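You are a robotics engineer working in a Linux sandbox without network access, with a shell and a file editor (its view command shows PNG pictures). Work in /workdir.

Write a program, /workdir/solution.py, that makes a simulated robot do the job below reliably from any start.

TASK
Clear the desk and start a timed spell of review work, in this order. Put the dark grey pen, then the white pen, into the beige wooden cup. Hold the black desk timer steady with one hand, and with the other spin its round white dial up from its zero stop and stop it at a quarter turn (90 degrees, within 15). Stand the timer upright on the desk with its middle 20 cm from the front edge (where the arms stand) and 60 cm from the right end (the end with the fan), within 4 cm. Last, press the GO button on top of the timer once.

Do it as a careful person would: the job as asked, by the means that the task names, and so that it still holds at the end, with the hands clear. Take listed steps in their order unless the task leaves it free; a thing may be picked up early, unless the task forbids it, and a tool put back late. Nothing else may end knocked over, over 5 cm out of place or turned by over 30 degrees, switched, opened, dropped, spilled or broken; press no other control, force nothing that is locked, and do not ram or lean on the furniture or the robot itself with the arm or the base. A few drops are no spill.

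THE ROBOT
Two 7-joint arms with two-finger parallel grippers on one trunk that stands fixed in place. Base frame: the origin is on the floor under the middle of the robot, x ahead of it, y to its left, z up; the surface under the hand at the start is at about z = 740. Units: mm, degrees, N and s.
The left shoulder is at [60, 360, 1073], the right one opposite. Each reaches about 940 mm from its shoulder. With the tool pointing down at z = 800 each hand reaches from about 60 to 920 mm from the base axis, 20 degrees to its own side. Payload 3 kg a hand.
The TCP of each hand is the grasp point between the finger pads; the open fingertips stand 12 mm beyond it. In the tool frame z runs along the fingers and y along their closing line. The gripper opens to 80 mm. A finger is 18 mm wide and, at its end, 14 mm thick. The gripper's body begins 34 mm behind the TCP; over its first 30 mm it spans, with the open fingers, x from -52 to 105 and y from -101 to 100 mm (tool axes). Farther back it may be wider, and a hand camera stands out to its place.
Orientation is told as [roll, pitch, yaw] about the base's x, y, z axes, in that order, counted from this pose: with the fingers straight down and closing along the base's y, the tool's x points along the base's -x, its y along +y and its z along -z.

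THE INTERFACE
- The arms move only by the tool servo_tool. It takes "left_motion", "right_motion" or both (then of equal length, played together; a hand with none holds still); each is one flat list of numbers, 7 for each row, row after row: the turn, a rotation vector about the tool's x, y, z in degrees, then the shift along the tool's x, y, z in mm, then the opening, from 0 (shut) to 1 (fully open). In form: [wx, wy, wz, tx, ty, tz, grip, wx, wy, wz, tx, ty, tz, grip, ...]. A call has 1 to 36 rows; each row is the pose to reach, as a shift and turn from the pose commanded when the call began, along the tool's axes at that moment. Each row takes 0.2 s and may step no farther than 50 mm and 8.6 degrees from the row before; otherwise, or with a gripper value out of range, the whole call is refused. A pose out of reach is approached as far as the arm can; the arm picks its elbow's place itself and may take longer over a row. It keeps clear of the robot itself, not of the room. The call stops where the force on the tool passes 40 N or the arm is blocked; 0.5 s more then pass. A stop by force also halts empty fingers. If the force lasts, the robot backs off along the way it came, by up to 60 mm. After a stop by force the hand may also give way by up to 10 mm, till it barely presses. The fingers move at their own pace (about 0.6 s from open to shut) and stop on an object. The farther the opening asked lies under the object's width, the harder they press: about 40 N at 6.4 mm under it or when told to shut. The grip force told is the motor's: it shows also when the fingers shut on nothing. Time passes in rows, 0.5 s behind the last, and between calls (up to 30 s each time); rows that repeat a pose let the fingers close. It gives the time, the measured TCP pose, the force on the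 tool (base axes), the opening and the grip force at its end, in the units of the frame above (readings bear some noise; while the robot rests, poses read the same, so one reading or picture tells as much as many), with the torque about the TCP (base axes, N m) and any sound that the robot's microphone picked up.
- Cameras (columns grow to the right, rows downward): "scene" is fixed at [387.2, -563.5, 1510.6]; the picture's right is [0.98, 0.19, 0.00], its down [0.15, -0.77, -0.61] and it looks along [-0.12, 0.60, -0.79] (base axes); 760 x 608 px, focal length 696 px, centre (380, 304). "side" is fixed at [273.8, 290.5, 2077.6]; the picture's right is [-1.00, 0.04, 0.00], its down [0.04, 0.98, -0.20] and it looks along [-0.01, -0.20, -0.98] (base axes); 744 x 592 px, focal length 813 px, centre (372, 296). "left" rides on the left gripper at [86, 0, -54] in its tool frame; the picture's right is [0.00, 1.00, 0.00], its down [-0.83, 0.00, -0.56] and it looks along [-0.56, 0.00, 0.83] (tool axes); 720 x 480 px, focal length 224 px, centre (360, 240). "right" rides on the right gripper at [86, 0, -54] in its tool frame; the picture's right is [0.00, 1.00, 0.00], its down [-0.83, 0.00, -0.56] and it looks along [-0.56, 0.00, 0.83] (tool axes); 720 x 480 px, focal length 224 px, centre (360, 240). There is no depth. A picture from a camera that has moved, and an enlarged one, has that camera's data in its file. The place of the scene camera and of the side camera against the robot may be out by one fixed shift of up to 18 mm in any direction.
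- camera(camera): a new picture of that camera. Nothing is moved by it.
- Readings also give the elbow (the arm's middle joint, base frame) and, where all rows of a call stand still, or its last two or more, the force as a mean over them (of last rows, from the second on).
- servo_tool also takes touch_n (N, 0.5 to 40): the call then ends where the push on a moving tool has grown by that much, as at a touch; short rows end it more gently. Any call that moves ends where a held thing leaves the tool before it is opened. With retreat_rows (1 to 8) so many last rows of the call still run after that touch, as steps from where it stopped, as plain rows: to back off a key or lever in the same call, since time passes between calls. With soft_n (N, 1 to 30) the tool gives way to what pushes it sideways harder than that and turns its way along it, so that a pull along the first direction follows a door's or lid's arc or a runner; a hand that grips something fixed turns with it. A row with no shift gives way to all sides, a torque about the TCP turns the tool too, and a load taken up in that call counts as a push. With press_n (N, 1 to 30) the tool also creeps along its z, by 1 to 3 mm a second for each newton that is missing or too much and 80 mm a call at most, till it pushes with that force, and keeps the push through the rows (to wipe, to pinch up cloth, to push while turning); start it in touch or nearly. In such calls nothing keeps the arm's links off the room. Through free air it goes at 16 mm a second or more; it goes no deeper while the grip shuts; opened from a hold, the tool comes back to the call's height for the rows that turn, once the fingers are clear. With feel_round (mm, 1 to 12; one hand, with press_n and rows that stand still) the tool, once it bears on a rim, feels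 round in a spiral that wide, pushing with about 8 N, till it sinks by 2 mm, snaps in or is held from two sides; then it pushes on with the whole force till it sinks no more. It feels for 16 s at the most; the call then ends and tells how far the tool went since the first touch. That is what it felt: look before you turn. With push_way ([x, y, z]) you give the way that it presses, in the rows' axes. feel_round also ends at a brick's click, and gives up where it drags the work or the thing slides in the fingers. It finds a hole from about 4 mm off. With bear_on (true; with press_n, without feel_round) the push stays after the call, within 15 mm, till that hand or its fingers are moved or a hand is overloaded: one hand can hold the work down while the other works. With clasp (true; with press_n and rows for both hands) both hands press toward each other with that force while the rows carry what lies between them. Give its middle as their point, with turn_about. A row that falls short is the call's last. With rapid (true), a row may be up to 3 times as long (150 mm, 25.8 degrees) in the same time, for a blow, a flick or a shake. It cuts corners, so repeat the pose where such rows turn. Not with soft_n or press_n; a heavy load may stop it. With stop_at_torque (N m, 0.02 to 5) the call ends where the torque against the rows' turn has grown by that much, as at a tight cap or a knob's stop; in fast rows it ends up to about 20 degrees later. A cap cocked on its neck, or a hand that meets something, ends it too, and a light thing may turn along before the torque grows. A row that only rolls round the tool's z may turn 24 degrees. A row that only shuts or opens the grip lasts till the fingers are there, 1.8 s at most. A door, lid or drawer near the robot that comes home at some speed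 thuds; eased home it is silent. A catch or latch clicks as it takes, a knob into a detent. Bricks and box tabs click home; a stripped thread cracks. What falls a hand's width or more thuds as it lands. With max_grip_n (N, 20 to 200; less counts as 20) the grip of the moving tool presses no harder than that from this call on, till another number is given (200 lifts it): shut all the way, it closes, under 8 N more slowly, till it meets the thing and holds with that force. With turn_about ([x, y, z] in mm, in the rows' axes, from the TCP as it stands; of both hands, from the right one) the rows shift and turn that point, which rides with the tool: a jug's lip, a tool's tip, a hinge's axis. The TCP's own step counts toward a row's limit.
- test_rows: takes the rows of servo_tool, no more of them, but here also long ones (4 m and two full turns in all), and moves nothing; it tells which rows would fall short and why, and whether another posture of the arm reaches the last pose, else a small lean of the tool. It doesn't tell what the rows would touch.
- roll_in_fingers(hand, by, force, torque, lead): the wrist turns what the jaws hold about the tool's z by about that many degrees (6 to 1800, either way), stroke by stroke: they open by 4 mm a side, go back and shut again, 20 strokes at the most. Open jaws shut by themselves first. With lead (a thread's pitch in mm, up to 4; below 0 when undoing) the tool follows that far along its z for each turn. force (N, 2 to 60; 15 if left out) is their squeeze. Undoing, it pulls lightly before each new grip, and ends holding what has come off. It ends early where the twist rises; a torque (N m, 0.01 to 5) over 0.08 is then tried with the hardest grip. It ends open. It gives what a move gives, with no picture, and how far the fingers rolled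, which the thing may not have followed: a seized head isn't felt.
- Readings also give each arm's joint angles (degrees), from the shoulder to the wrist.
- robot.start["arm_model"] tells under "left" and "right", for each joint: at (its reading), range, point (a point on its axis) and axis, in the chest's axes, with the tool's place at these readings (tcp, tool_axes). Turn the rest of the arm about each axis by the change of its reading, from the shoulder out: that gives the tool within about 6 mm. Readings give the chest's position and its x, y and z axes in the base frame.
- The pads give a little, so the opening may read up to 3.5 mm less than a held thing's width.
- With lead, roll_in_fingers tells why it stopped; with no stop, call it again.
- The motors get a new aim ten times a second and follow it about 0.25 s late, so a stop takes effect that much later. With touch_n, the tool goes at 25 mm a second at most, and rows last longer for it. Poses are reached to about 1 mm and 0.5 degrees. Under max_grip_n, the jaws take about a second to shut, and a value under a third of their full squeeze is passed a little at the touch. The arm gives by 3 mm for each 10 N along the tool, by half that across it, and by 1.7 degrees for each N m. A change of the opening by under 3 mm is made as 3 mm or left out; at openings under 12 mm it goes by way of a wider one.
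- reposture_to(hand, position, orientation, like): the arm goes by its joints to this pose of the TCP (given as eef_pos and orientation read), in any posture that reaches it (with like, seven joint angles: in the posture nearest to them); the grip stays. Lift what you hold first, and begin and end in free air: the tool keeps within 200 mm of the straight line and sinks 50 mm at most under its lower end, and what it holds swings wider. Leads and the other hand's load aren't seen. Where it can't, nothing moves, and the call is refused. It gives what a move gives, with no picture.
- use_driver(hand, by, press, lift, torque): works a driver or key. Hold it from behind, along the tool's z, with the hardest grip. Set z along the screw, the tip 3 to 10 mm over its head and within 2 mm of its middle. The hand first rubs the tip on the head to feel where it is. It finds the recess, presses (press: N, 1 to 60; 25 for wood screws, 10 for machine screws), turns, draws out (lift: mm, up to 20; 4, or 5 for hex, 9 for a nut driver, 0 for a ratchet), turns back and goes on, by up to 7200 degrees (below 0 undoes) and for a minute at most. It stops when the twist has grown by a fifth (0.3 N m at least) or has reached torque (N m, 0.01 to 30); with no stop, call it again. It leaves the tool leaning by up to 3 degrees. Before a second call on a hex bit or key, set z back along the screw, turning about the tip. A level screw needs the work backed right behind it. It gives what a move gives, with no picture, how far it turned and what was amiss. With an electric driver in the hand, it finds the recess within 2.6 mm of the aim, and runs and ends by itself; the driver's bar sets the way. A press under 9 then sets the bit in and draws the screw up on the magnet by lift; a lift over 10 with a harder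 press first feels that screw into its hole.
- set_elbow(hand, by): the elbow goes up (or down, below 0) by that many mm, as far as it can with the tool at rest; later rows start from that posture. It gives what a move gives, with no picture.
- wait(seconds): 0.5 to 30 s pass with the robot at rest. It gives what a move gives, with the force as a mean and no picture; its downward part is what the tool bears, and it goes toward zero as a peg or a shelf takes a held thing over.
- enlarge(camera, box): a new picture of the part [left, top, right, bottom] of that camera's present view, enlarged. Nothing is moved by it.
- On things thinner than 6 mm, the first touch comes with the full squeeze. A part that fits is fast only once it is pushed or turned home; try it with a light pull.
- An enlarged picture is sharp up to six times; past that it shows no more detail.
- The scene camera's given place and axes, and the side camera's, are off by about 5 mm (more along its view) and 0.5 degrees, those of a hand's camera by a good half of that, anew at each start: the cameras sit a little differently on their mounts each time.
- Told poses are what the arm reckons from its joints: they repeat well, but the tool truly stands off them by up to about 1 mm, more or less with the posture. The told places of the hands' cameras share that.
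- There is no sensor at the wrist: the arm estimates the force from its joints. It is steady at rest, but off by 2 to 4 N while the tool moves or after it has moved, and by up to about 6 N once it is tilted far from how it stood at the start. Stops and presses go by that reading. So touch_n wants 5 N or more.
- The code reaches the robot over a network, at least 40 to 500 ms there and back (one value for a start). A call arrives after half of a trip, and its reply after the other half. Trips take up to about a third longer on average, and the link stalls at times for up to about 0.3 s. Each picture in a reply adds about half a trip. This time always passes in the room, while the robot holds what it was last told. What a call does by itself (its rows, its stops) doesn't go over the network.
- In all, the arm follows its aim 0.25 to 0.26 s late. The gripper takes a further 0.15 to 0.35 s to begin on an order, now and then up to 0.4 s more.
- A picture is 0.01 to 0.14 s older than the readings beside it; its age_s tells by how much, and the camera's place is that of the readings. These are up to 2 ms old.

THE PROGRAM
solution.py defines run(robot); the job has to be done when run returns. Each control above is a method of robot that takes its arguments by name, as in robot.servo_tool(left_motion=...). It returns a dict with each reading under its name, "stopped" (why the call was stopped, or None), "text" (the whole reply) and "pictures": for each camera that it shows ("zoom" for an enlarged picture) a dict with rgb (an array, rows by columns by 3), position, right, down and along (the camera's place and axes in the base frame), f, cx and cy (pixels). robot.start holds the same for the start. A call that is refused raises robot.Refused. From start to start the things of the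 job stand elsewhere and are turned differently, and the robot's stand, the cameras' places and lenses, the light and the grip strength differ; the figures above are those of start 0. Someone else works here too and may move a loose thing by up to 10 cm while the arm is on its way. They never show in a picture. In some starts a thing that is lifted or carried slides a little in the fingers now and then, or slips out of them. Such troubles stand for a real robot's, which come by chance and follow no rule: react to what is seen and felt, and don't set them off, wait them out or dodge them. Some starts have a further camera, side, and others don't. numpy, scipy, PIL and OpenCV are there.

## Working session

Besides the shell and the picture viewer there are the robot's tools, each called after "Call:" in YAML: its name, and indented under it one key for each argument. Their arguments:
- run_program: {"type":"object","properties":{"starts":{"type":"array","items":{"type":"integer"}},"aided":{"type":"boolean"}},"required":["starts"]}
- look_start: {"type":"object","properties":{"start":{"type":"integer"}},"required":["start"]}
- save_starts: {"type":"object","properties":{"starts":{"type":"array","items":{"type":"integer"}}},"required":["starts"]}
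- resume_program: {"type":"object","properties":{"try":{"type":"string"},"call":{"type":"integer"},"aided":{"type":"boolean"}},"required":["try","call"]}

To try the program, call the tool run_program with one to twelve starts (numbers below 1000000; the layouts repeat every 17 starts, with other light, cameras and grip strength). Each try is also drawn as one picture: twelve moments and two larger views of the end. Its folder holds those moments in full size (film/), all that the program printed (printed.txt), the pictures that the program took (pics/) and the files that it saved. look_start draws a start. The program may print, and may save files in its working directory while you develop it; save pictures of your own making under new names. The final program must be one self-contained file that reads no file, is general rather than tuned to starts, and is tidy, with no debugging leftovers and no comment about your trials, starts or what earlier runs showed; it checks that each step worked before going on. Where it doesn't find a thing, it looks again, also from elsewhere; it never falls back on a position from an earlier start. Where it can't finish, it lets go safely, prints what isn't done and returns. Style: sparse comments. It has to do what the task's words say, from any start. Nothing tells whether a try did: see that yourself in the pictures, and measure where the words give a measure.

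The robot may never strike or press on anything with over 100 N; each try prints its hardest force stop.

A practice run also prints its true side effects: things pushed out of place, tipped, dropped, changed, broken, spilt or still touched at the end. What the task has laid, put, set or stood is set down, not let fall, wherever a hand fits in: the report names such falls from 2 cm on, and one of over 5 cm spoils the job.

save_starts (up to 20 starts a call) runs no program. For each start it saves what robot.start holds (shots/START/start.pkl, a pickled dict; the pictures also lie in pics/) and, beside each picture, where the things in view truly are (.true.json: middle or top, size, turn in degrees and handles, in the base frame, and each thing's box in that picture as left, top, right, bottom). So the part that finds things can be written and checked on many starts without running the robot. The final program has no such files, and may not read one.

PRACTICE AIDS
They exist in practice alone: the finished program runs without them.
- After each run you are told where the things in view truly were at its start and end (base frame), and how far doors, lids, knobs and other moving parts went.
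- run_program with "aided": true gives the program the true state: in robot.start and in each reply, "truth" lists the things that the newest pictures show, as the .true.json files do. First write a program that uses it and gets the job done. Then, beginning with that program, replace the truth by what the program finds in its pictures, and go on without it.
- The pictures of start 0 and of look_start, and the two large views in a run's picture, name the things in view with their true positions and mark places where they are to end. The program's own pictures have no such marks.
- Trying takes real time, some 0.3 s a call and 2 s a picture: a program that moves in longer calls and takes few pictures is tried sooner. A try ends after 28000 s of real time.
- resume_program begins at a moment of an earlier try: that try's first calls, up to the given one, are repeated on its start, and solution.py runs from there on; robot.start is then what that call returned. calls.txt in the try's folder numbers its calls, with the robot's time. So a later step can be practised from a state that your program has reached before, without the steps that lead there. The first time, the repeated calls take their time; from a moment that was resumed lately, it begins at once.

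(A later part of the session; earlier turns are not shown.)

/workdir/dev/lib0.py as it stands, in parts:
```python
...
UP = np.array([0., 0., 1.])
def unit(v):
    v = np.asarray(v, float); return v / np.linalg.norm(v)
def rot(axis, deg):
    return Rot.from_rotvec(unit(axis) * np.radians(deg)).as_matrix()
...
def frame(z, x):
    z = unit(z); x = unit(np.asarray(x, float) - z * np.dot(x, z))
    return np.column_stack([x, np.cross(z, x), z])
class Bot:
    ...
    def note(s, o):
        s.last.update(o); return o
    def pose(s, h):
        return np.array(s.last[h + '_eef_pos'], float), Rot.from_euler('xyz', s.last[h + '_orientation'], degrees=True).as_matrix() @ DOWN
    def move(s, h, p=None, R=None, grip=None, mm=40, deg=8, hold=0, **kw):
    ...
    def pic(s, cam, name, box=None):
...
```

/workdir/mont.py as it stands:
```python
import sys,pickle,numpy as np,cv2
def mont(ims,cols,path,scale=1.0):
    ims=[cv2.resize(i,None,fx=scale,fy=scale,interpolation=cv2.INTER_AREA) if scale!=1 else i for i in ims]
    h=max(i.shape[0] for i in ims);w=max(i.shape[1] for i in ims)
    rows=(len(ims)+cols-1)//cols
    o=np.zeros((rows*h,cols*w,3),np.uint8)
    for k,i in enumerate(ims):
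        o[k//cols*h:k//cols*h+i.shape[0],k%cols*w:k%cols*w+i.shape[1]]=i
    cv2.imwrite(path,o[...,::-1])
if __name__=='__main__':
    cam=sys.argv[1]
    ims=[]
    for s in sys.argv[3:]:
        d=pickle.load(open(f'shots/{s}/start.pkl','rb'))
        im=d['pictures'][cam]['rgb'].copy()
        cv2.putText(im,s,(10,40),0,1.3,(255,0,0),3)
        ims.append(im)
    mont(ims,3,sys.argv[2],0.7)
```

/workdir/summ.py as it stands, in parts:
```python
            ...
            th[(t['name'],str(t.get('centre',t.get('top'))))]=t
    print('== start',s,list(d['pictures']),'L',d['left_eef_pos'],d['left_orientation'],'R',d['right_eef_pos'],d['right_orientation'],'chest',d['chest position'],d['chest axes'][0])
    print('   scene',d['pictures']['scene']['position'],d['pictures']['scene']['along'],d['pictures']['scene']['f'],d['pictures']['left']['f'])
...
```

View /workdir/v/m.png

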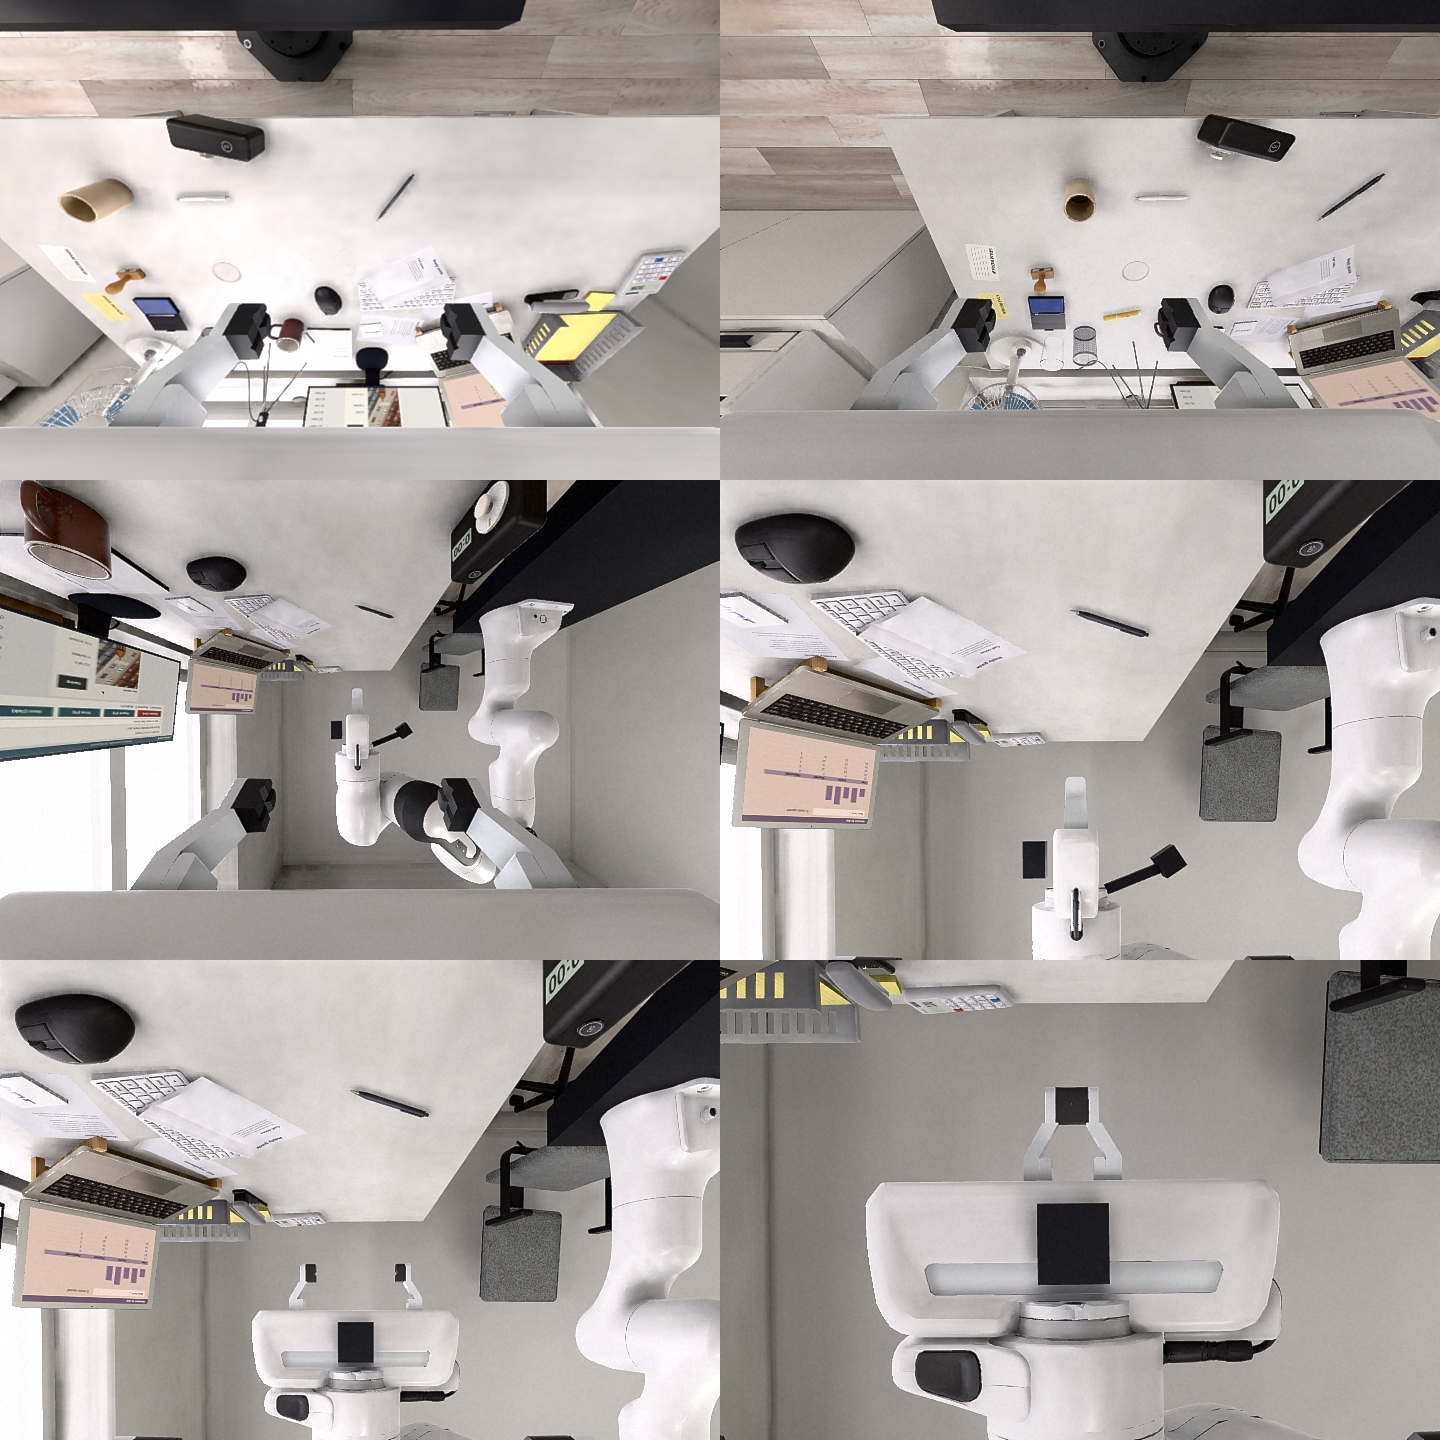

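```bash
cd /workdir && cat > dev/vis.py <<'E'
import pickle,cv2,numpy as np
from scipy.spatial.transform import Rotation as Rot
DOWN=np.diag([-1.,1,-1])
def load(p): return pickle.load(open(p,'rb'))
def proj(d,P):
    q=np.asarray(P,float)-d['position']
    z=q@d['along']
    return np.stack([d['cx']+d['f']*(q@d['right'])/z,d['cy']+d['f']*(q@d['down'])/z],-1)
def pose(st,h): return np.array(st[h+'_eef_pos']),Rot.from_euler('xyz',st[h+'_orientation'],degrees=True).as_matrix()@DOWN
def plane(d,o,a,b,ra,rb,s,grid=20):
    A,B=np.meshgrid(np.arange(ra[0],ra[1],1/s),np.arange(rb[0],rb[1],1/s))
    uv=proj(d,np.asarray(o)+A[...,None]*np.asarray(a)+B[...,None]*np.asarray(b)).astype(np.float32)-0.5
    im=cv2.remap(d['rgb'],uv[...,0],uv[...,1],cv2.INTER_CUBIC)
    if grid:
        ov=im.copy()
        for x in range(int(np.ceil(ra[0]/grid))*grid,int(ra[1]),grid):
            X=int((x-ra[0])*s);cv2.line(ov,(X,0),(X,im.shape[0]),(255,0,0),1);cv2.putText(im,str(x),(X+2,12),0,.4,(0,0,255),1);cv2.putText(ov,str(x),(X+2,12),0,.4,(0,0,255),1)
        for y in range(int(np.ceil(rb[0]/grid))*grid,int(rb[1]),grid):
            Y=int((y-rb[0])*s);cv2.line(ov,(0,Y),(im.shape[1],Y),(255,0,0),1);cv2.putText(im,str(y),(2,Y-2),0,.4,(0,0,255),1);cv2.putText(ov,str(y),(2,Y-2),0,.4,(0,0,255),1)
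        im=cv2.addWeighted(im,.65,ov,.35,0)
    return im
E
python3 - <<'E'
import sys; sys.path.insert(0,'dev')
from vis import *
from mont import mont
r='runs/002_start0/'
d=load(r+'h0z.pkl');p,R=pose(d['state'],'left')
a=plane(d,p,R[:,0],R[:,2],(-100,130),(-170,30),3)
d=load(r+'h2z.pkl');p,R=pose(d['state'],'left')
b=plane(d,p,R[:,1],R[:,2],(-120,120),(-170,30),3)
mont([a,b],2,'v/m.png')
E
```

```text
(no output)
```

View /workdir/v/m.png

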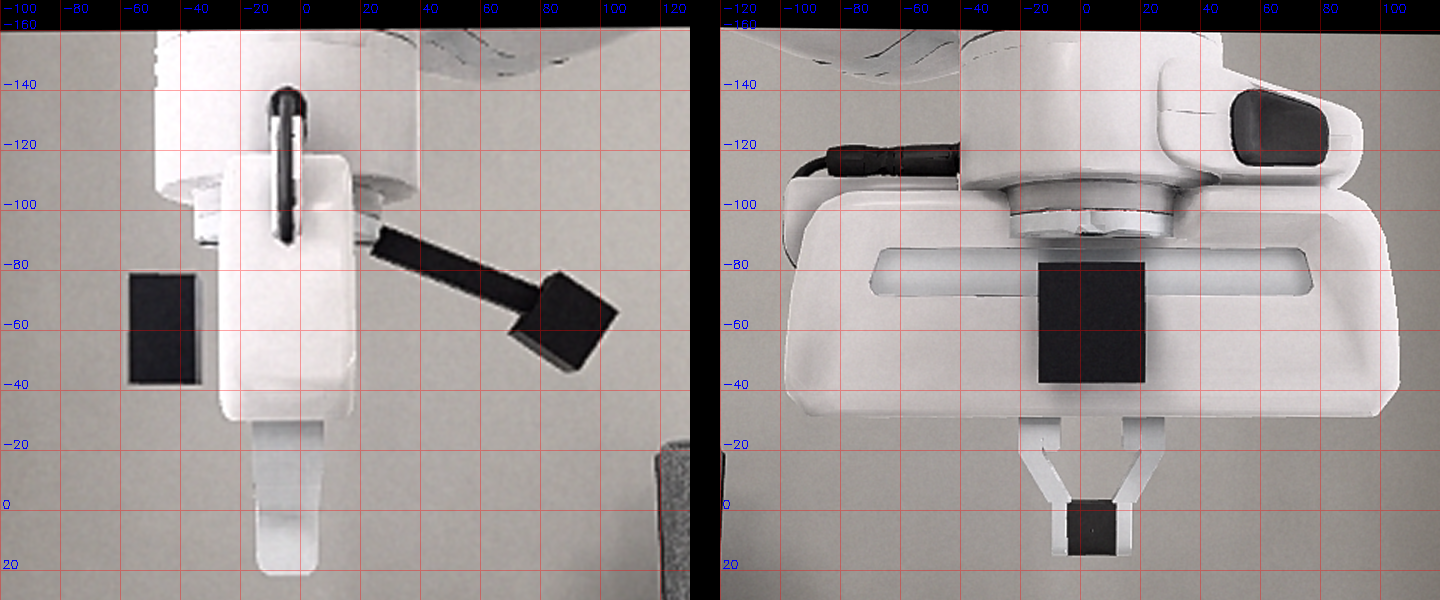

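```bash
cd /workdir/dev && cat > kin.py <<'E'
class Chain:
    """Kinematics of one arm, for many postures at once."""

    def __init__(self, start, hand):
        model = start['arm_model'][hand]
        origin, axes = np.array(start['chest position']), np.array(start['chest axes'])
        self.at = np.array(model['at'])
        self.low, self.high = np.array(model['range']).T
        self.points = origin + np.array(model['point']) @ axes
        self.axes = unit(np.array(model['axis']) @ axes)
        self.tcp = origin + np.array(model['tcp']) @ axes
        tool = np.array(model['tool_axes']) @ axes
        self.tool = frame(tool[2], tool[0])

    def forward(self, q):
        q = np.atleast_2d(q)
        R, t = np.tile(np.eye(3), (len(q), 1, 1)), np.zeros((len(q), 3))
        points, axes = [], []
        for i in range(7):
            point = R @ self.points[i] + t
            points.append(point)
            axes.append(R @ self.axes[i])
            R = R @ Rot.from_rotvec(np.radians(q[:, i] - self.at[i])[:, None] * self.axes[i]).as_matrix()
            t = point - R @ self.points[i]
        return R @ self.tcp + t, R @ self.tool, np.stack(points, 1), np.stack(axes, 1)

    def margin(self, q):
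        return np.minimum(q - self.low, self.high - q).min(-1)

    def inverse(self, p, R, q, rounds=40):
        """Postures near q that reach the poses with the elbow up, and which of them succeed."""
        p, R = np.reshape(p, (-1, 3)), np.reshape(R, (-1, 3, 3))
        q = np.array(np.broadcast_to(q, (len(p), 7)), float)
        for k in range(rounds):
            tcp, tool, points, axes = self.forward(q)
            miss = np.hstack([(p - tcp) / 300, Rot.from_matrix(R @ tool.transpose(0, 2, 1)).as_rotvec()])
            J = np.concatenate([np.cross(axes, tcp[:, None] - points) / 300, axes], 2).transpose(0, 2, 1)
            Jt = J.transpose(0, 2, 1)
            pinv = Jt @ np.linalg.inv(J @ Jt + 1e-3 * np.eye(6))
            ease = np.maximum(self.low + 30 - q, 0) - np.maximum(q - self.high + 30, 0)
            ease[:, 2] -= 0.4 * q[:, 2]
            ease[:, 4] -= 0.05 * q[:, 4]
            ease = np.radians(ease)[..., None] * (0.5 if k < rounds - 5 else 0)
            step = np.degrees(pinv @ (miss[..., None] - J @ ease) + ease)[..., 0]
            q = np.clip(q + step / np.maximum(1, np.abs(step).max(1, keepdims=True) / 25), self.low, self.high)
        return q, np.abs(miss).max(1) < 0.004

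    def postures(self, p, R):
        """The easiest posture for each pose and its margin to the joint limits (-1 if out of reach)."""
        p, R = np.reshape(p, (-1, 3)), np.reshape(R, (-1, 3, 3))
        out = p - 200 * R[:, :, 2] - self.points[0]
        seed = np.tile([0., 0., 0., 120., 0., 60., 0.], (len(p), 1))
        seed[:, 0] = np.degrees(np.arctan2(out[:, 1], out[:, 0])) * self.axes[0, 2]
        _, tool, _, axes = self.forward(seed)
        twist = Rot.from_matrix(R @ tool.transpose(0, 2, 1)).as_quat()
        angle = 2 * np.degrees(np.arctan2((twist[:, :3] * axes[:, 6]).sum(1), twist[:, 3]))
        middle = (self.low[6] + self.high[6]) / 2
        seed[:, 6] = np.clip(middle + (angle - middle + 180) % 360 - 180, self.low[6], self.high[6])
        q, ok = self.inverse(p, R, seed)
        return q, np.where(ok, self.margin(q), -1)
E
sed -i 's|v = np.asarray(v, float); return v / np.linalg.norm(v)|v = np.asarray(v, float); return v / np.linalg.norm(v, axis=-1, keepdims=True)|' lib0.py
cat > t1.py <<'E'
import time
st=pickle.load(open('/workdir/shots/0/start.pkl','rb'))
L,Rr=Chain(st,'left'),Chain(st,'right')
print(Rr.forward([77.3, -40.5, -68.1, 144.1, 26.1, 44.0, -97.0])[:2])
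print(rot([1, 0, 0], 56) @ rot([0, 0, 1], 90) @ DOWN)
for C,name in ((L,'L'),(Rr,'R')):
  for cup in ([500,-346,850],[281,-118,850],[540,-280,850]):
    print(name,cup)
    ps=[];Rs=[]
    for az in range(-180,180,30):
        h=np.array([np.cos(np.radians(az)),np.sin(np.radians(az)),0])
        z=h*np.sin(np.radians(55))-UP*np.cos(np.radians(55))
        ps.append(cup);Rs.append(frame(z,-UP))
    t=time.time();q,m=C.postures(ps,Rs)
    print(m.round(0),time.time()-t)
print('dial')
for tau in (0,20,40):
  for x in (400,500):
    z=np.array([0,np.cos(np.radians(tau)),-np.sin(np.radians(tau))])
    Rs=[frame(z,UP)@rot([0,0,1],a) for a in range(-180,180,45)]
    q,m=Rr.postures([[x,-40,870]]*len(Rs),Rs)
    print(tau,x,m.round(0),q[2].round(0),Rr.forward(q[2])[2][0,[3,4]].round(0).tolist())
E
cat lib0.py kin.py t1.py > /tmp/t.py && python3 /tmp/t.py
```

```text
(array([[ 500.  , -200.05, 1079.77]]), array([[[ 0.  , -1.  , -0.01],
        [-0.56, -0.01,  0.83],
        [-0.83,  0.  , -0.56]]]))
[[-0.   -1.    0.  ]
 [-0.56  0.    0.83]
 [-0.83  0.   -0.56]]
L [500, -346, 850]
[-1. -1. 32. 41. 15. 24. 14. -1. -1. -1. -1. -1.] 0.01032114028930664
L [281, -118, 850]
[59. 51. 39. 27. -1. -1. -1.  9.  7. 19. 32. 49.] 0.009482145309448242
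L [540, -280, 850]
[-1. -1. 38. 47. 11. 22.  9. 10. -1. -1. -1. -1.] 0.009493350982666016
R [500, -346, 850]
[30. 20. 10.  8. -1. -1. -1. 20. 26. 37. 52. 43.] 0.009394407272338867
R [281, -118, 850]
[36. 35. 26. 18. -1. -1. -1. -1. -1.  4. 13. 25.] 0.009401559829711914
R [540, -280, 850]
[34. 21. 10. 14. -1. -1. -1. 19. 31. 42. 57. 48.] 0.009385347366333008
dial
0 400 [28. 28. 28. 28. 28. -1. -1. -1.] [ 17.  25.   2. 146. 108.  86. -82.] [[259.0, -297.0, 1325.0], [388.0, -247.0, 957.0]]
0 500 [43. 43. 43. 43. 43. -1. -1.  1.] [ 12.  32.   4. 131. 104.  84. -74.] [[292.0, -307.0, 1297.0], [475.0, -247.0, 954.0]]
20 400 [25. 25. 25. 25. 25. -1. -1.  2.] [ 25.  14.   1. 149. 109.  63. -72.] [[199.0, -293.0, 1361.0], [373.0, -206.0, 1020.0]]
20 500 [41. 41. 41. 41. 41. -1. -1.  9.] [ 18.  23.   2. 133. 100.  63. -65.] [[247.0, -294.0, 1332.0], [463.0, -207.0, 1016.0]]
40 400 [27. 27. 27. 27. 27. -1. -1. 16.] [ 35.   8.   0. 147. 102.  40. -58.] [[162.0, -287.0, 1375.0], [353.0, -151.0, 1060.0]]
40 500 [41. 41. 41. 41. 41. -1. -1. 24.] [ 26.  18.   2. 133.  90.  42. -50.] [[216.0, -280.0, 1349.0], [444.0, -155.0, 1055.0]]
```

```bash
cd /workdir/dev && cat > e2.py <<'E'
def truth(b, name, size=None):
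    for t in b.last['truth']:
        if t['name'] == name and (size is None or t['size'][0] == size): return t
def heading(a): return np.array([np.cos(np.radians(a)), np.sin(np.radians(a)), 0])
def repost(b, h, p, R, q):
    t = b.last['clock']
    o = b.note(b.r.reposture_to(hand=h, position=[float(x) for x in p], orientation=[float(x) for x in Rot.from_matrix(R @ DOWN).as_euler('xyz', degrees=True)], like=[float(x) for x in q]))
    print('repost', h, q, o[h + '_joint angles'], b.pose(h)[0] - p, o['clock'] - t, o['stopped'], 'gap', o[h + '_finger_gap'])
def extra(o):
    print('   >>', [l for l in o['text'].split('\n') if not l.startswith(('left_', 'right_', 'chest', 'clock'))])
def run(robot):
    b = Bot(robot); C = {h: Chain(robot.start, h) for h in ('left', 'right')}
    cup = np.array(truth(b, 'wooden pen cup')['centre']); T = truth(b, 'desk timer')
    pens = [truth(b, 'pen', 135), truth(b, 'pen', 122)]
    park = {'left': [330, 480, 1150], 'right': [300, -560, 1150]}
    for h, pen, az in (('left', pens[0], -75), ('right', pens[1], 130)):
        o = 'right' if h == 'left' else 'left'
        b.move(o, park[o], DOWN)
        L = pen['size'][0]; best = None
        for s in (1, -1):
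            d = s * heading(pen['yaw']); t1 = np.radians(30)
            R = frame(d * np.sin(t1) - UP * np.cos(t1), UP)
            g = np.array(pen['centre']) - d * (L / 2 - 18); g[2] = 740 + 15.5
            g = g + d * 0
            q, m = C[h].postures(g + 150 * UP, R)
            print(s, m, q)
            if best is None or m[0] > best[0]: best = m[0], q[0], g, R, d
        _, q, g, R, d = best
        repost(b, h, g + 150 * UP, R, q)
        b.move(h, g + 60 * UP, R, grip=.4)
        b.pic(h, h + '_hover')
        extra(b.move(h, g - 4 * UP, R, touch_n=5))
        b.move(h, g, R, mm=3)
        extra(b.move(h, grip=0))
        tip = R.T @ (np.array(pen['centre']) + d * L / 2 - b.pose(h)[0]); dl = R.T @ d
        b.move(h, g + 200 * UP, R, mm=25)
        b.pic(h, h + '_held'); print(truth(b, 'pen', L))
        hh = heading(az); t2 = np.radians(50)
        R = frame(hh * np.sin(t2) - UP * np.cos(t2), -UP)
        low = np.array([cup[0], cup[1], 752]) - hh * 10
        p = low - R @ tip
        q, m = C[h].postures(p + 130 * UP, R); print(m)
        repost(b, h, p + 130 * UP, R, q[0])
        b.pic(h, h + '_overcup'); print(truth(b, 'pen', L), b.pose(h)[0] + b.pose(h)[1] @ (tip - dl * L / 2))
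        extra(b.move(h, p, R, touch_n=5))
        b.pic(h, h + '_incup'); print(truth(b, 'pen', L))
        extra(b.move(h, grip=.4))
        b.move(h, p - R[:, 2] * 50, R, mm=15)
        b.move(h, p - R[:, 2] * 50 + 150 * UP, R)
        q, m = C[h].postures(park[h], DOWN); repost(b, h, park[h], DOWN, q[0])
        b.pic('side', h + '_after'); print(truth(b, 'pen', L))
    u = heading(T['yaw']); v = np.cross(UP, u); foot = np.array([*T['centre'][:2], 740.]); TR = np.column_stack([u, v, UP])
    t = np.radians(30)
    Rl = frame([-np.sin(t), 0, -np.cos(t)], [-1, 0, 0]); gl = np.array([35, 0, 64.])
    R = TR @ Rl; g = foot + TR @ gl
    q, m = C['left'].postures(g + 100 * UP, R); print(m)
    b.move('left', grip=1); repost(b, 'left', g + 100 * UP, R, q[0])
    b.pic('left', 'timer_hover')
    extra(b.move('left', g, R, touch_n=6)); extra(b.move('left', grip=0))
    b.move('left', g + 130 * UP, R, mm=20)
    foot = np.array([480, 60, 860.]); TR = np.eye(3)
    b.move('left', foot + gl, Rl, mm=25, deg=6)
    extra(b.note(robot.wait(seconds=1))); print(b.last['left_force'])
    knob = foot + [-28, -40, 44]
    R = frame([0, 1, 0], [-1, 0, -0.6]); R2 = R @ rot([0, 0, 1], 90)
    q, m = C['right'].postures(knob - [0, 80, 0], R); print(m, C['right'].postures(knob, R2))
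    b.move('right', grip=.6); repost(b, 'right', knob - [0, 80, 0], R, q[0])
    b.pic('right', 'dial0'); b.pic('right', 'dial0z', [240, 60, 480, 300]); print(truth(b, 'timer dial'), truth(b, 'desk timer'))
    b.pic('left', 'dial0l')
    extra(b.move('right', knob - [0, 4, 0], R, touch_n=6))
    b.pic('right', 'dial1'); b.pic('left', 'dial1l')
    extra(b.move('right', grip=0, max_grip_n=20)); print(truth(b, 'timer dial'))
    extra(b.move('right', None, R2, deg=4)); b.pic('scene', 'dial2s'); print(truth(b, 'timer dial'))
    extra(b.move('right', grip=.6))
    b.move('right', knob - [0, 80, 0], R2); b.move('right', None, R)
    b.pic('right', 'dial2z', [240, 60, 480, 300]); print(truth(b, 'timer dial'))
    q, m = C['right'].postures(park['right'], DOWN); b.move('right', knob - [0, 200, -100], R); repost(b, 'right', park['right'], DOWN, q[0])
    foot = np.array([490, -50, 740.])
    b.move('left', foot + gl + 25 * UP, Rl, mm=25)
    extra(b.move('left', foot + gl - 5 * UP, Rl, touch_n=6))
    extra(b.move('left', grip=1)); b.move('left', foot + gl + 80 * UP, Rl)
    b.move('left', foot + [30, 0, 85 + 12 + 30], DOWN, grip=0)
    b.pic('left', 'press0')
    extra(b.move('left', foot + [30, 0, 83 + 12 - 4], DOWN, touch_n=8)); print(truth(b, 'timer start button'))
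    b.move('left', foot + [30, 0, 250], DOWN)
    b.pic('scene', 'end')
    extra(b.note(robot.wait(seconds=10)))
    b.pic('scene', 'end2')
E
cat lib0.py kin.py e2.py > ../solution.py
```

```text
(no output)
```

Call:
run_program:
  starts: [0]
  aided: true

```text
start 0: the program ran to its end; ended at 136 s after 72 calls; force stops 1, the hardest at 40 N; side effects: none; picture: runs/003_start0/film.png
truly, at the start (base frame, mm): pen middle [450.0, 327.0, 744.0], turned 147.0 degrees; wooden pen cup middle [432.0, -277.0, 782.0], turned 150.0 degrees; pen middle [446.0, -96.0, 745.0], turned 91.0 degrees; desk timer middle [316.0, 10.0, 782.0], turned 78.0 degrees; timer dial middle [338.0, -23.0, 784.0], turned to 0.0 degrees (shut 0.0, open 300.0); desk front strip top [420.0, 250.0, 740.0], turned -90.0 degrees; timer start button middle [322.0, 39.0, 823.0], slid to -0.0 (shut 0.0, open 2.0); rubber stamp middle [670.0, -380.0, 779.0], turned -85.0 degrees; right arrow key middle [724.0, 260.0, 746.0], slid to -0.0 (shut 0.0, open 1.0); right shift key middle [743.0, 261.0, 747.0], slid to -0.0 (shut 0.0, open 1.0); up arrow key middle [741.0, 283.0, 747.0], slid to -0.0 (shut 0.0, open 1.0); ink pad middle [804.0, -380.0, 746.0], turned -90.0 degrees; note sheet middle [702.0, 369.0, 749.0], its own corners [[685.0, 261.0, 743.0], [803.0, 326.0, 752.0], [719.0, 477.0, 752.0], [602.0, 411.0, 741.0]], 100% lying open; highlighter middle [855.0, -140.0, 749.0], turned -75.0 degrees; booklet middle [693.0, 382.0, 747.0], its own corners [[689.0, 256.0, 743.0], [696.0, 260.0, 745.0], [584.0, 438.0, 740.0], [578.0, 434.0, 740.0]], 52% lying open; enter key middle [762.0, 268.0, 748.0], slid to -0.0 (shut 0.0, open 1.0)
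truly, at the end (base frame, mm): pen middle [433.0, -288.0, 807.0], turned 106.0 degrees; wooden pen cup middle [432.0, -277.0, 782.0], turned 150.0 degrees; pen middle [444.0, -97.0, 745.0], turned 93.0 degrees; desk timer middle [484.0, -48.0, 788.0], turned -2.0 degrees; timer dial middle [456.0, -75.0, 793.0], turned to 52.6 degrees (shut 0.0, open 300.0); desk front strip top [420.0, 250.0, 740.0], turned -90.0 degrees; timer start button middle [518.0, -49.0, 826.0], slid to -0.0 (shut 0.0, open 2.0); computer mouse middle [775.0, 156.0, 758.0], turned -77.0 degrees; right mouse button middle [810.0, 139.0, 763.0], slid to -0.0 (shut 0.0, open 1.0); left mouse button middle [805.0, 160.0, 771.0], slid to -0.0 (shut 0.0, open 1.0); scroll wheel middle [813.0, 148.0, 762.0], turned to 0.0 degrees (shut 0.0, open 360.0); highlighter middle [855.0, -140.0, 749.0], turned -75.0 degrees; rubber stamp middle [670.0, -380.0, 779.0], turned -85.0 degrees; right arrow key middle [724.0, 260.0, 746.0], slid to -0.0 (shut 0.0, open 1.0); mug middle [899.0, 10.0, 778.0], turned -115.0 degrees
truly, parts that move: timer dial turns from 0 (shut) to 300 (open) degrees: 0 at the start, 0 to 56.9 on the way, 52.6 at the end; timer start button slides from 0 (shut) to 2 (open) mm: -0 at the start, -0 to 1.4 on the way, -0 at the end; right arrow key slides from 0 (shut) to 1 (open) mm: -0 at the start, -0 to -0 on the way, -0 at the end; right shift key slides from 0 (shut) to 1 (open) mm: -0 at the start, -0 to -0 on the way, -0 at the end; up arrow key slides from 0 (shut) to 1 (open) mm: -0 at the start, -0 to -0 on the way, -0 at the end; enter key slides from 0 (shut) to 1 (open) mm: -0 at the start, -0 to -0 on the way, -0 at the end; quote key slides from 0 (shut) to 1 (open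) mm: -0 at the start, -0 to -0 on the way, -0 at the end; left mouse button slides from 0 (shut) to 1 (open) mm: -0 at the start, -0 to -0 on the way, -0 at the end
-0.   147.19   0.01  78.45 -39.8 ] [-39.7, -45.5, 0.0, 147.0, 0.1, 78.6, -39.8] [1.  0.7 0.1] 2.9000000000000057 None gap 47.9
left err [-0.6 -0.2  0.1] [0.25 0.2  0.09] F [0.5, -2.2, -0.7] T [0.2, -0.12, -0.22] gap 45.8 37.1 q [38.8, 44.6, -3.0, 87.0, 20.3, 74.6, 26.1] None pics [] t 114.9
left err [0.6 0.3 8.5] [-0.05  0.   -0.09] F [-0.2, 0.1, -1.4] T [0.01, -0.16, -0.07] gap 45.4 35.6 q [38.7, 46.9, -2.8, 86.3, 20.1, 73.1, 26.0] stopped in row 1 (left hand): the force on the tool changed by as much as was asked; the commanded pose now lies on the row's line, as far along as the tool got pics [] t 116.8
   >> ["left joints allow a turn about the tool's z of: [270.0, -100.0]", 'stops so far: 1, the hardest at 40 N', "stopped in row 1 (left hand): the force on the tool changed by as much as was asked; the commanded pose now lies on the row's line, as far along as the tool got"]
left err [-0.9 -0.2  0.2] [0. 0. 0.] F [1.0, -0.6, 0.7] T [0.12, 0.02, -0.09] gap 80.0 0.0 q [38.7, 46.8, -2.8, 86.5, 20.1, 73.0, 26.0] None pics [] t 118.1
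   >> ["left joints allow a turn about the tool's z of: [270.0, -100.0]", 'stops so far: 1, the hardest at 40 N']
left err [0.4 0.  0.1] [-0.   -0.1  -0.17] F [-2.0, -0.2, 0.2] T [-0.01, -0.18, -0.11] gap 80.0 0.2 q [38.4, 39.5, -2.8, 87.0, 19.1, 79.3, 28.1] None pics [] t 119.1
left err [-0.3 -0.4  0. ] [ 0.1  0.1 -0. ] F [0.0, 2.0, 0.4] T [-0.16, -0.04, -0.05] gap 0.0 31.3 q [50.1, 27.7, -8.6, 112.6, 6.5, 40.2, 37.5] None pics [] t 120.7
left err [ 0.4 -0.6  8.3] [ 0.1  0.1 -0. ] F [0.3, -0.6, 3.9] T [0.04, -0.02, -0.04] gap 0.0 31.0 q [49.5, 30.9, -8.0, 112.3, 7.0, 37.4, 37.1] stopped in row 1 (left hand): the force on the tool changed by as much as was asked; the commanded pose now lies on the row's line, as far along as the tool got pics [] t 123.2
   >> ["left joints allow a turn about the tool's z of: [280.0, -110.0]", 'heard: click', 'stops so far: 1, the hardest at 40 N', "stopped in row 1 (left hand): the force on the tool changed by as much as was asked; the commanded pose now lies on the row's line, as far along as the tool got"]
{'name': 'timer start button', 'centre': [519.0, -49.0, 825.0], 'handles': [[519.0, -49.0, 826.0]], 'moves': 'slides', 'axis': [-0.1, 0.0, -1.0], 'now': 1.4, 'shut_open': [0.0, 2.0]}
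left err [-1.   0.9  0. ] [-0.2  0.  -0.1] F [0.7, 0.3, 1.3] T [-0.01, 0.04, -0.09] gap 0.0 31.0 q [50.2, 16.3, -9.1, 109.5, 2.9, 54.6, 39.9] None pics [] t 124.6
   >> ['stops so far: 1, the hardest at 40 N']
```

```bash
cd /workdir/runs/003_start0 && sed -e "s/\"[a-z]* joints allow[^\"]*\"//; s/the commanded pose now.*got//; s/pics \[\]//; s/'size.*'yaw'/yaw/; s/'moves.*'now'/now/" printed.txt | grep -v '>> \[\]' | cut -c1-250 | head -90
```

```text
right err [ 0.9  0.7 -0.5] [0. 0. 0.] F [-0.4, 1.4, -0.1] T [-0.13, 0.03, 0.04] gap 80.0 0.1 q [-10.8, -49.6, -21.5, 146.6, -16.4, 81.3, -22.5] None  t 3.8
1 [45.66] [[ 12.23  11.33  -0.25 128.34 -11.03  69.   -14.43]]
-1 [-1.] [[  46.36  -23.76  -73.75  174.    -51.33   -4.42 -190.31]]
repost left [ 12.23  11.33  -0.25 128.34 -11.03  69.   -14.43] [8.2, 11.4, 3.9, 128.3, -11.9, 69.1, -13.9] [-0.11 -0.14 -0.5 ] 1.6000000000000005 None gap 80.0
left err [-0.31 -0.14  0.6 ] [-0.05  0.1   0.09] F [-1.7, -1.6, 0.9] T [0.21, -0.33, -0.06] gap 32.3 0.1 q [12.0, 22.4, -0.4, 128.5, -12.3, 58.0, -12.2] None  t 6.7
left err [0.89 0.16 3.7 ] [ 0.2   0.1  -0.35] F [-0.4, -0.4, 1.0] T [0.07, -0.31, 0.11] gap 32.3 0.0 q [12.0, 31.1, -0.7, 126.4, -13.0, 51.6, -10.6] stopped in row 2 (left hand): the force on the tool changed by as much as was asked;   t 10.4
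   >> [, "stopped in row 2 (left hand): the force on the tool changed by as much as was asked; "]
left err [-0.21 -0.14 -0.1 ] [-0.05  0.1   0.09] F [0.4, 0.2, 0.6] T [0.07, -0.15, 0.09] gap 32.3 0.0 q [12.1, 31.0, -0.7, 126.7, -13.3, 51.4, -10.8] None  t 11.2
left err [ 0.2  0.  -0.1] [0. 0. 0.] F [0.4, 0.2, 0.6] T [0.06, -0.14, 0.1] gap 6.9 40.3 q [12.1, 31.0, -0.7, 126.7, -13.3, 51.4, -10.8] None  t 12.5
left err [-1.71  1.06  0.2 ] [-0.05 -0.1   0.09] F [0.6, 0.7, 0.0] T [0.1, -0.12, -0.04] gap 6.9 39.9 q [11.7, 5.9, 0.5, 127.1, -10.7, 75.5, -15.6] None  t 15.0
{'name': 'pen', 'centre': [449.0, 328.0, 945.0], yaw: 147.0, 'tilt': 0, 'foot_top_z': [940.0, 949.0]}
[35.6]
repost left [ 49.6   27.79  17.18 103.66  76.89   2.6  -89.43] [48.2, 27.9, 18.8, 103.9, 75.7, 2.3, -88.9] [ 0.43  0.36 -0.15] 3.6000000000000014 None gap 6.9
{'name': 'pen', 'centre': [433.0, -280.0, 948.0], yaw: 105.0, 'tilt': 83, 'foot_top_z': [881.0, 1016.0]} [ 432.87 -278.3   948.33]
left err [-0.37 -0.54  0.05] [-0.13 -0.   -0.19] F [-0.8, 0.6, 0.5] T [-0.13, 0.08, 0.02] gap 6.9 39.8 q [50.5, 42.8, 15.5, 91.5, 120.1, 3.3, -136.2] None  t 24.7
{'name': 'pen', 'centre': [433.0, -281.0, 819.0], yaw: 106.0, 'tilt': 83, 'foot_top_z': [751.0, 886.0]}
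left err [0.1 0.1 0.2] [0. 0. 0.] F [-0.8, 0.7, 0.5] T [-0.17, 0.08, 0.04] gap 31.9 0.1 q [50.5, 42.8, 15.5, 91.5, 120.1, 3.3, -136.2] None  t 26.2
left err [ 0.14  0.46 -0.19] [ 0.13 -0.2   0.19] F [-1.4, 1.1, -0.1] T [-0.28, -0.04, -0.18] gap 31.9 0.1 q [47.2, 33.8, 16.9, 101.7, 122.8, 5.2, -139.0] None  t 27.7
left err [-0.76 -0.24 -0.29] [0.18 0.3  0.06] F [-1.8, 0.5, 0.8] T [-0.12, -0.02, -0.08] gap 31.9 0.0 q [43.6, 17.1, 21.4, 113.6, 67.4, 4.7, -79.2] None  t 29.1
repost left [-23.99 -49.14  -0.   149.11  -0.01  80.03 -23.98] [-23.7, -49.3, -0.2, 149.2, -0.1, 79.9, -24.0] [ 0.  -0.1 -0.1] 3.5 None gap 31.9
{'name': 'pen', 'centre': [435.0, -294.0, 811.0], yaw: 103.0, 'tilt': 72, 'foot_top_z': [746.0, 877.0]}
left err [0.2 0.  0.1] [ 0.   0.2 -0.1] F [0.0, 0.8, 1.5] T [0.03, -0.16, -0.07] gap 31.9 0.1 q [-23.8, -48.9, -0.1, 148.9, -0.1, 80.2, -23.7] None  t 33.8
1 [23.82] [[ 26.17  -1.3   -0.18 150.18  59.52  31.72  62.97]]
-1 [51.65] [[ 46.23  15.98  -0.77 122.35 -22.86  65.49 -31.56]]
repost right [ 46.23  15.98  -0.77 122.35 -22.86  65.49 -31.56] [44.1, 16.2, 1.5, 122.1, -23.7, 65.8, -31.1] [ 1.45  0.61 -0.4 ] 2.700000000000003 None gap 80.0
right err [-1.45  0.01  0.8 ] [-0.05 -0.2  -0.09] F [0.4, 0.3, 1.4] T [-0.15, 0.08, 0.14] gap 31.7 0.0 q [43.6, 26.3, 1.2, 122.3, -26.2, 56.1, -26.7] None  t 38.5
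right err [-0.25 -0.79  3.6 ] [-0.05  0.1   0.09] F [1.0, 0.8, 2.6] T [0.02, 0.12, 0.04] gap 31.7 0.0 q [45.4, 34.7, -1.1, 119.9, -27.4, 50.4, -24.3] stopped in row 2 (right hand): the force on the tool changed by as much as was asked;   t 42.2
   >> [, "stopped in row 2 (right hand): the force on the tool changed by as much as was asked; "]
right err [-0.15  0.21 -0.3 ] [-0.05  0.1   0.09] F [1.4, 0.0, 2.9] T [0.07, 0.15, 0.09] gap 31.7 0.0 q [45.5, 34.7, -1.1, 119.8, -27.3, 50.5, -24.3] None  t 43.1
right err [0. 0. 0.] [0. 0. 0.] F [0.9, 0.2, 2.8] T [0.07, 0.13, 0.1] gap 8.6 40.7 q [45.4, 34.8, -1.1, 119.8, -27.3, 50.5, -24.3] None  t 44.4
right err [   0.15   -0.59 -137.1 ] [-0.05  0.    0.09] F [0.1, 1.3, 0.9] T [-0.24, 0.11, 0.1] gap 0.0 31.4 q [44.7, 26.1, 0.0, 122.1, -25.8, 56.3, -27.1] stopped in row 3 (right hand): the held thing left the tool; the commanded pose is now the meas
{'name': 'pen', 'centre': [445.0, -96.0, 745.0], yaw: 93.0, 'tilt': 0, 'foot_top_z': [740.0, 750.0]}
[38.78]
repost right [  -4.34   -0.39   -0.03  135.22   33.3    85.8  -149.45] [1.2, -0.4, -5.6, 135.2, 33.3, 85.8, -149.9] [ 0.26 -0.11 -0.2 ] 3.8999999999999986 None gap 0.0
{'name': 'pen', 'centre': [445.0, -96.0, 745.0], yaw: 93.0, 'tilt': 0, 'foot_top_z': [740.0, 750.0]} [ 432.01 -276.44  941.88]
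right err [-0.54 -0.61  4.4 ] [-0.02  0.1   0.06] F [0.6, 1.4, -0.6] T [0.05, 0.23, -0.08] gap 0.0 31.3 q [-3.1, 15.1, 0.3, 136.7, 36.3, 71.1, -158.5] stopped in row 4 (right hand): the force on the tool changed by as much as was asked;   t 55.9
   >> [, "stopped in row 4 (right hand): the force on the tool changed by as much as was asked; "]
{'name': 'pen', 'centre': [445.0, -96.0, 745.0], yaw: 93.0, 'tilt': 0, 'foot_top_z': [740.0, 750.0]}
right err [ 0.1 -0.1  0.1] [0.1 0.  0. ] F [0.6, 1.4, -0.7] T [0.04, 0.25, -0.08] gap 31.9 0.1 q [-3.1, 15.1, 0.2, 136.7, 36.3, 71.2, -158.5] None  t 57.6
right err [-0.06 -0.07  0.66] [-0.16 -0.1   0.45] F [-0.2, 2.3, -2.1] T [0.19, 0.29, -0.1] gap 31.9 0.0 q [-5.2, 14.9, -1.5, 131.2, 32.7, 77.4, -156.7] None  t 59.1
right err [-0.36  0.23 -1.34] [-0.08  0.1  -0.32] F [-0.7, 1.8, -1.1] T [0.09, 0.18, -0.11] gap 31.9 0.1 q [-6.2, -0.5, -2.0, 127.1, 30.7, 94.3, -147.9] None  t 61.3
repost right [-39.8  -45.64  -0.   147.19   0.01  78.45 -39.8 ] [-39.9, -45.6, 0.1, 147.3, 0.1, 78.3, -40.0] [ 0.2 -0.5 -0.9] 3.4000000000000057 None gap 31.9
{'name': 'pen', 'centre': [445.0, -96.0, 745.0], yaw: 93.0, 'tilt': 0, 'foot_top_z': [740.0, 750.0]}
[16.48]
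left err [-0.7 -0.4  0. ] [0. 0. 0.] F [-1.1, 0.7, -0.3] T [-0.08, -0.29, -0.04] gap 79.8 0.0 q [-23.8, -49.1, -0.1, 149.0, -0.1, 80.2, -23.7] None  t 67.7
repost left [ 49.6   -6.76  -0.69 157.52  67.96  25.45  65.07] [47.0, -6.7, 1.9, 157.5, 69.1, 25.7, 64.3] [-0.18  0.06 -0.7 ] 3.0 None gap 79.8
left err [-0.38  0.56  0.6 ] [-0.   -0.2  -0.17] F [-0.3, 2.0, 0.8] T [-0.18, 0.08, -0.09] gap 79.8 0.1 q [46.8, 13.1, 3.3, 149.7, 95.0, 22.5, 36.4] None  t 75.5
left err [0.4 0.1 0. ] [-0.3  -0.    0.35] F [0.2, 0.8, 0.8] T [-0.04, 0.06, -0.17] gap 46.2 39.1 q [46.7, 13.1, 3.2, 149.7, 94.5, 22.7, 36.5] None  t 77.3
left err [0.02 0.66 0.3 ] [ 0.3 -0.5  0. ] F [-2.0, 1.1, -2.2] T [-0.1, -0.09, -0.26] gap 45.4 36.3 q [44.1, -12.6, 3.9, 158.7, 59.8, 28.2, 73.6] None  t 79.3
left err [-0.2 -1.1 -0.5] [0.55 0.2  0.09] F [-1.0, -0.6, -1.6] T [-0.03, -0.17, -0.06] gap 45.4 35.4 q [35.7, 25.2, -8.0, 104.6, 17.7, 78.3, 19.9] None  t 82.8
[-0.4, -0.5, -1.7]
[32.06] (array([[ 22.6 ,  24.5 ,   2.65, 137.06, 113.59,  81.34, -14.55]]), array([36.94]))
right err [ 0.   0.  -0.1] [0. 0. 0.] F [-0.4, 0.1, -0.2] T [-0.01, 0.04, -0.07] gap 48.1 0.1 q [-39.9, -45.6, 0.1, 147.2, 0.1, 78.3, -39.9] None  t 85.5
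repost right [  12.11   22.05    2.04  141.94  103.28   85.45 -105.56] [10.6, 21.9, 3.6, 142.0, 103.1, 84.7, -105.7] [0.2 0.3 0.1] 4.0 None gap 48.1
{'name': 'timer dial', 'centre': [449.0, 33.0, 902.0], 'handles': [[449.0, 23.0, 902.0]], now: 2.1, 'shut_open': [0.0, 300.0]} {'name': 'desk timer', 'centre': [478.0, 60.0, 900.0], yaw: -2.0, 'tilt': 1, 'foot_top_z': [857.0, 942.0]}
right err [-0.2  0.   0.2] [-0.3  -0.17 -0.04] F [1.9, 0.9, -1.6] T [0.52, 0.34, -0.11] gap 48.1 0.0 q [15.6, 24.8, 9.0, 137.2, 111.8, 79.8, -105.5] None  t 94.0
right err [ 0.  -0.9 -0.3] [ 0.05 -0.09 -0.  ] F [3.9, 1.5, -1.4] T [0.48, 0.32, -0.12] gap 20.8 19.0 q [15.5, 24.7, 9.0, 137.3, 111.8, 79.8, -105.6] None  t 96.5
{'name': 'timer dial', 'centre': [448.0, 32.0, 902.0], 'handles': [[448.0, 22.0, 902.0]], now: 2.1, 'shut_open': [0.0, 300.0]}
right err [-3.7  2.7  6.2] [-0.49 -2.48 -6.57] F [-12.7, 0.6, 15.0] T [-0.73, -3.19, -1.33] gap 21.0 19.8 q [12.9, 22.2, 13.1, 139.0, 113.7, 75.5, -22.0] None  t 101.8
{'name': 'timer dial', 'centre': [448.0, 34.0, 910.0], 'handles': [[449.0, 24.0, 910.0]], now: 56.9, 'shut_open': [0.0, 300.0]}
right err [-1.3  0.3  1. ] [0.42 0.9  1.26] F [-16.8, -0.8, 19.7] T [-0.46, -2.59, -0.93] gap 47.9 0.0 q [12.8, 22.4, 13.0, 138.8, 112.7, 76.2, -20.6] None  t 103.3
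right err [-2.8 60.9  1.1] [ 0.19 -1.4  -3.01] F [6.4, -3.6, -7.0] T [0.91, 0.21, 0.25] gap 47.9 0.1 q [11.3, 22.9, 12.1, 139.3, 110.4, 77.6, -18.7] stopped in row 2 (left hand): the force on the tool passed its limit at 40 N (the readings are from a
right err [-4.6  6.8  5.1] [-0.03  1.01 -1.54] F [3.0, 2.2, -1.8] T [0.52, 0.19, 0.13] gap 47.9 0.1 q [15.0, 22.7, 8.9, 139.0, 110.2, 79.5, -106.3] None  t 107.2
{'name': 'timer dial', 'centre': [450.0, 32.0, 906.0], 'handles': [[450.0, 22.0, 906.0]], now: 52.6, 'shut_open': [0.0, 300.0]}
right err [ 0.   1.1 -1.1] [-0.25 -0.26  0.26] F [2.2, 1.8, -2.4] T [0.59, 0.39, 0.17] gap 47.9 0.1 q [-0.3, 3.7, -4.1, 148.9, 86.5, 92.5, -93.4] None  t 110.1
repost right [-39.8  -45.64  -0.   147.19   0.01  78.45 -39.8 ] [-39.7, -45.5, 0.0, 147.0, 0.1, 78.6, -39.8] [1.  0.7 0.1] 2.9000000000000057 None gap 47.9
left err [-0.6 -0.2  0.1] [0.25 0.2  0.09] F [0.5, -2.2, -0.7] T [0.2, -0.12, -0.22] gap 45.8 37.1 q [38.8, 44.6, -3.0, 87.0, 20.3, 74.6, 26.1] None  t 114.9
left err [0.6 0.3 8.5] [-0.05  0.   -0.09] F [-0.2, 0.1, -1.4] T [0.01, -0.16, -0.07] gap 45.4 35.6 q [38.7, 46.9, -2.8, 86.3, 20.1, 73.1, 26.0] stopped in row 1 (left hand): the force on the tool changed by as much as was asked;   t 116.8
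   >> [, 'stops so far: 1, the hardest at 40 N', "stopped in row 1 (left hand): the force on the tool changed by as much as was asked; "]
left err [-0.9 -0.2  0.2] [0. 0. 0.] F [1.0, -0.6, 0.7] T [0.12, 0.02, -0.09] gap 80.0 0.0 q [38.7, 46.8, -2.8, 86.5, 20.1, 73.0, 26.0] None  t 118.1
   >> [, 'stops so far: 1, the hardest at 40 N']
left err [0.4 0.  0.1] [-0.   -0.1  -0.17] F [-2.0, -0.2, 0.2] T [-0.01, -0.18, -0.11] gap 80.0 0.2 q [38.4, 39.5, -2.8, 87.0, 19.1, 79.3, 28.1] None  t 119.1
left err [-0.3 -0.4  0. ] [ 0.1  0.1 -0. ] F [0.0, 2.0, 0.4] T [-0.16, -0.04, -0.05] gap 0.0 31.3 q [50.1, 27.7, -8.6, 112.6, 6.5, 40.2, 37.5] None  t 120.7
left err [ 0.4 -0.6  8.3] [ 0.1  0.1 -0. ] F [0.3, -0.6, 3.9] T [0.04, -0.02, -0.04] gap 0.0 31.0 q [49.5, 30.9, -8.0, 112.3, 7.0, 37.4, 37.1] stopped in row 1 (left hand): the force on the tool changed by as much as was asked;   t 123.2
   >> [, 'heard: click', 'stops so far: 1, the hardest at 40 N', "stopped in row 1 (left hand): the force on the tool changed by as much as was asked; "]
{'name': 'timer start button', 'centre': [519.0, -49.0, 825.0], 'handles': [[519.0, -49.0, 826.0]], now: 1.4, 'shut_open': [0.0, 2.0]}
left err [-1.   0.9  0. ] [-0.2  0.  -0.1] F [0.7, 0.3, 1.3] T [-0.01, 0.04, -0.09] gap 0.0 31.0 q [50.2, 16.3, -9.1, 109.5, 2.9, 54.6, 39.9] None  t 124.6
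   >> ['stops so far: 1, the hardest at 40 N']
```

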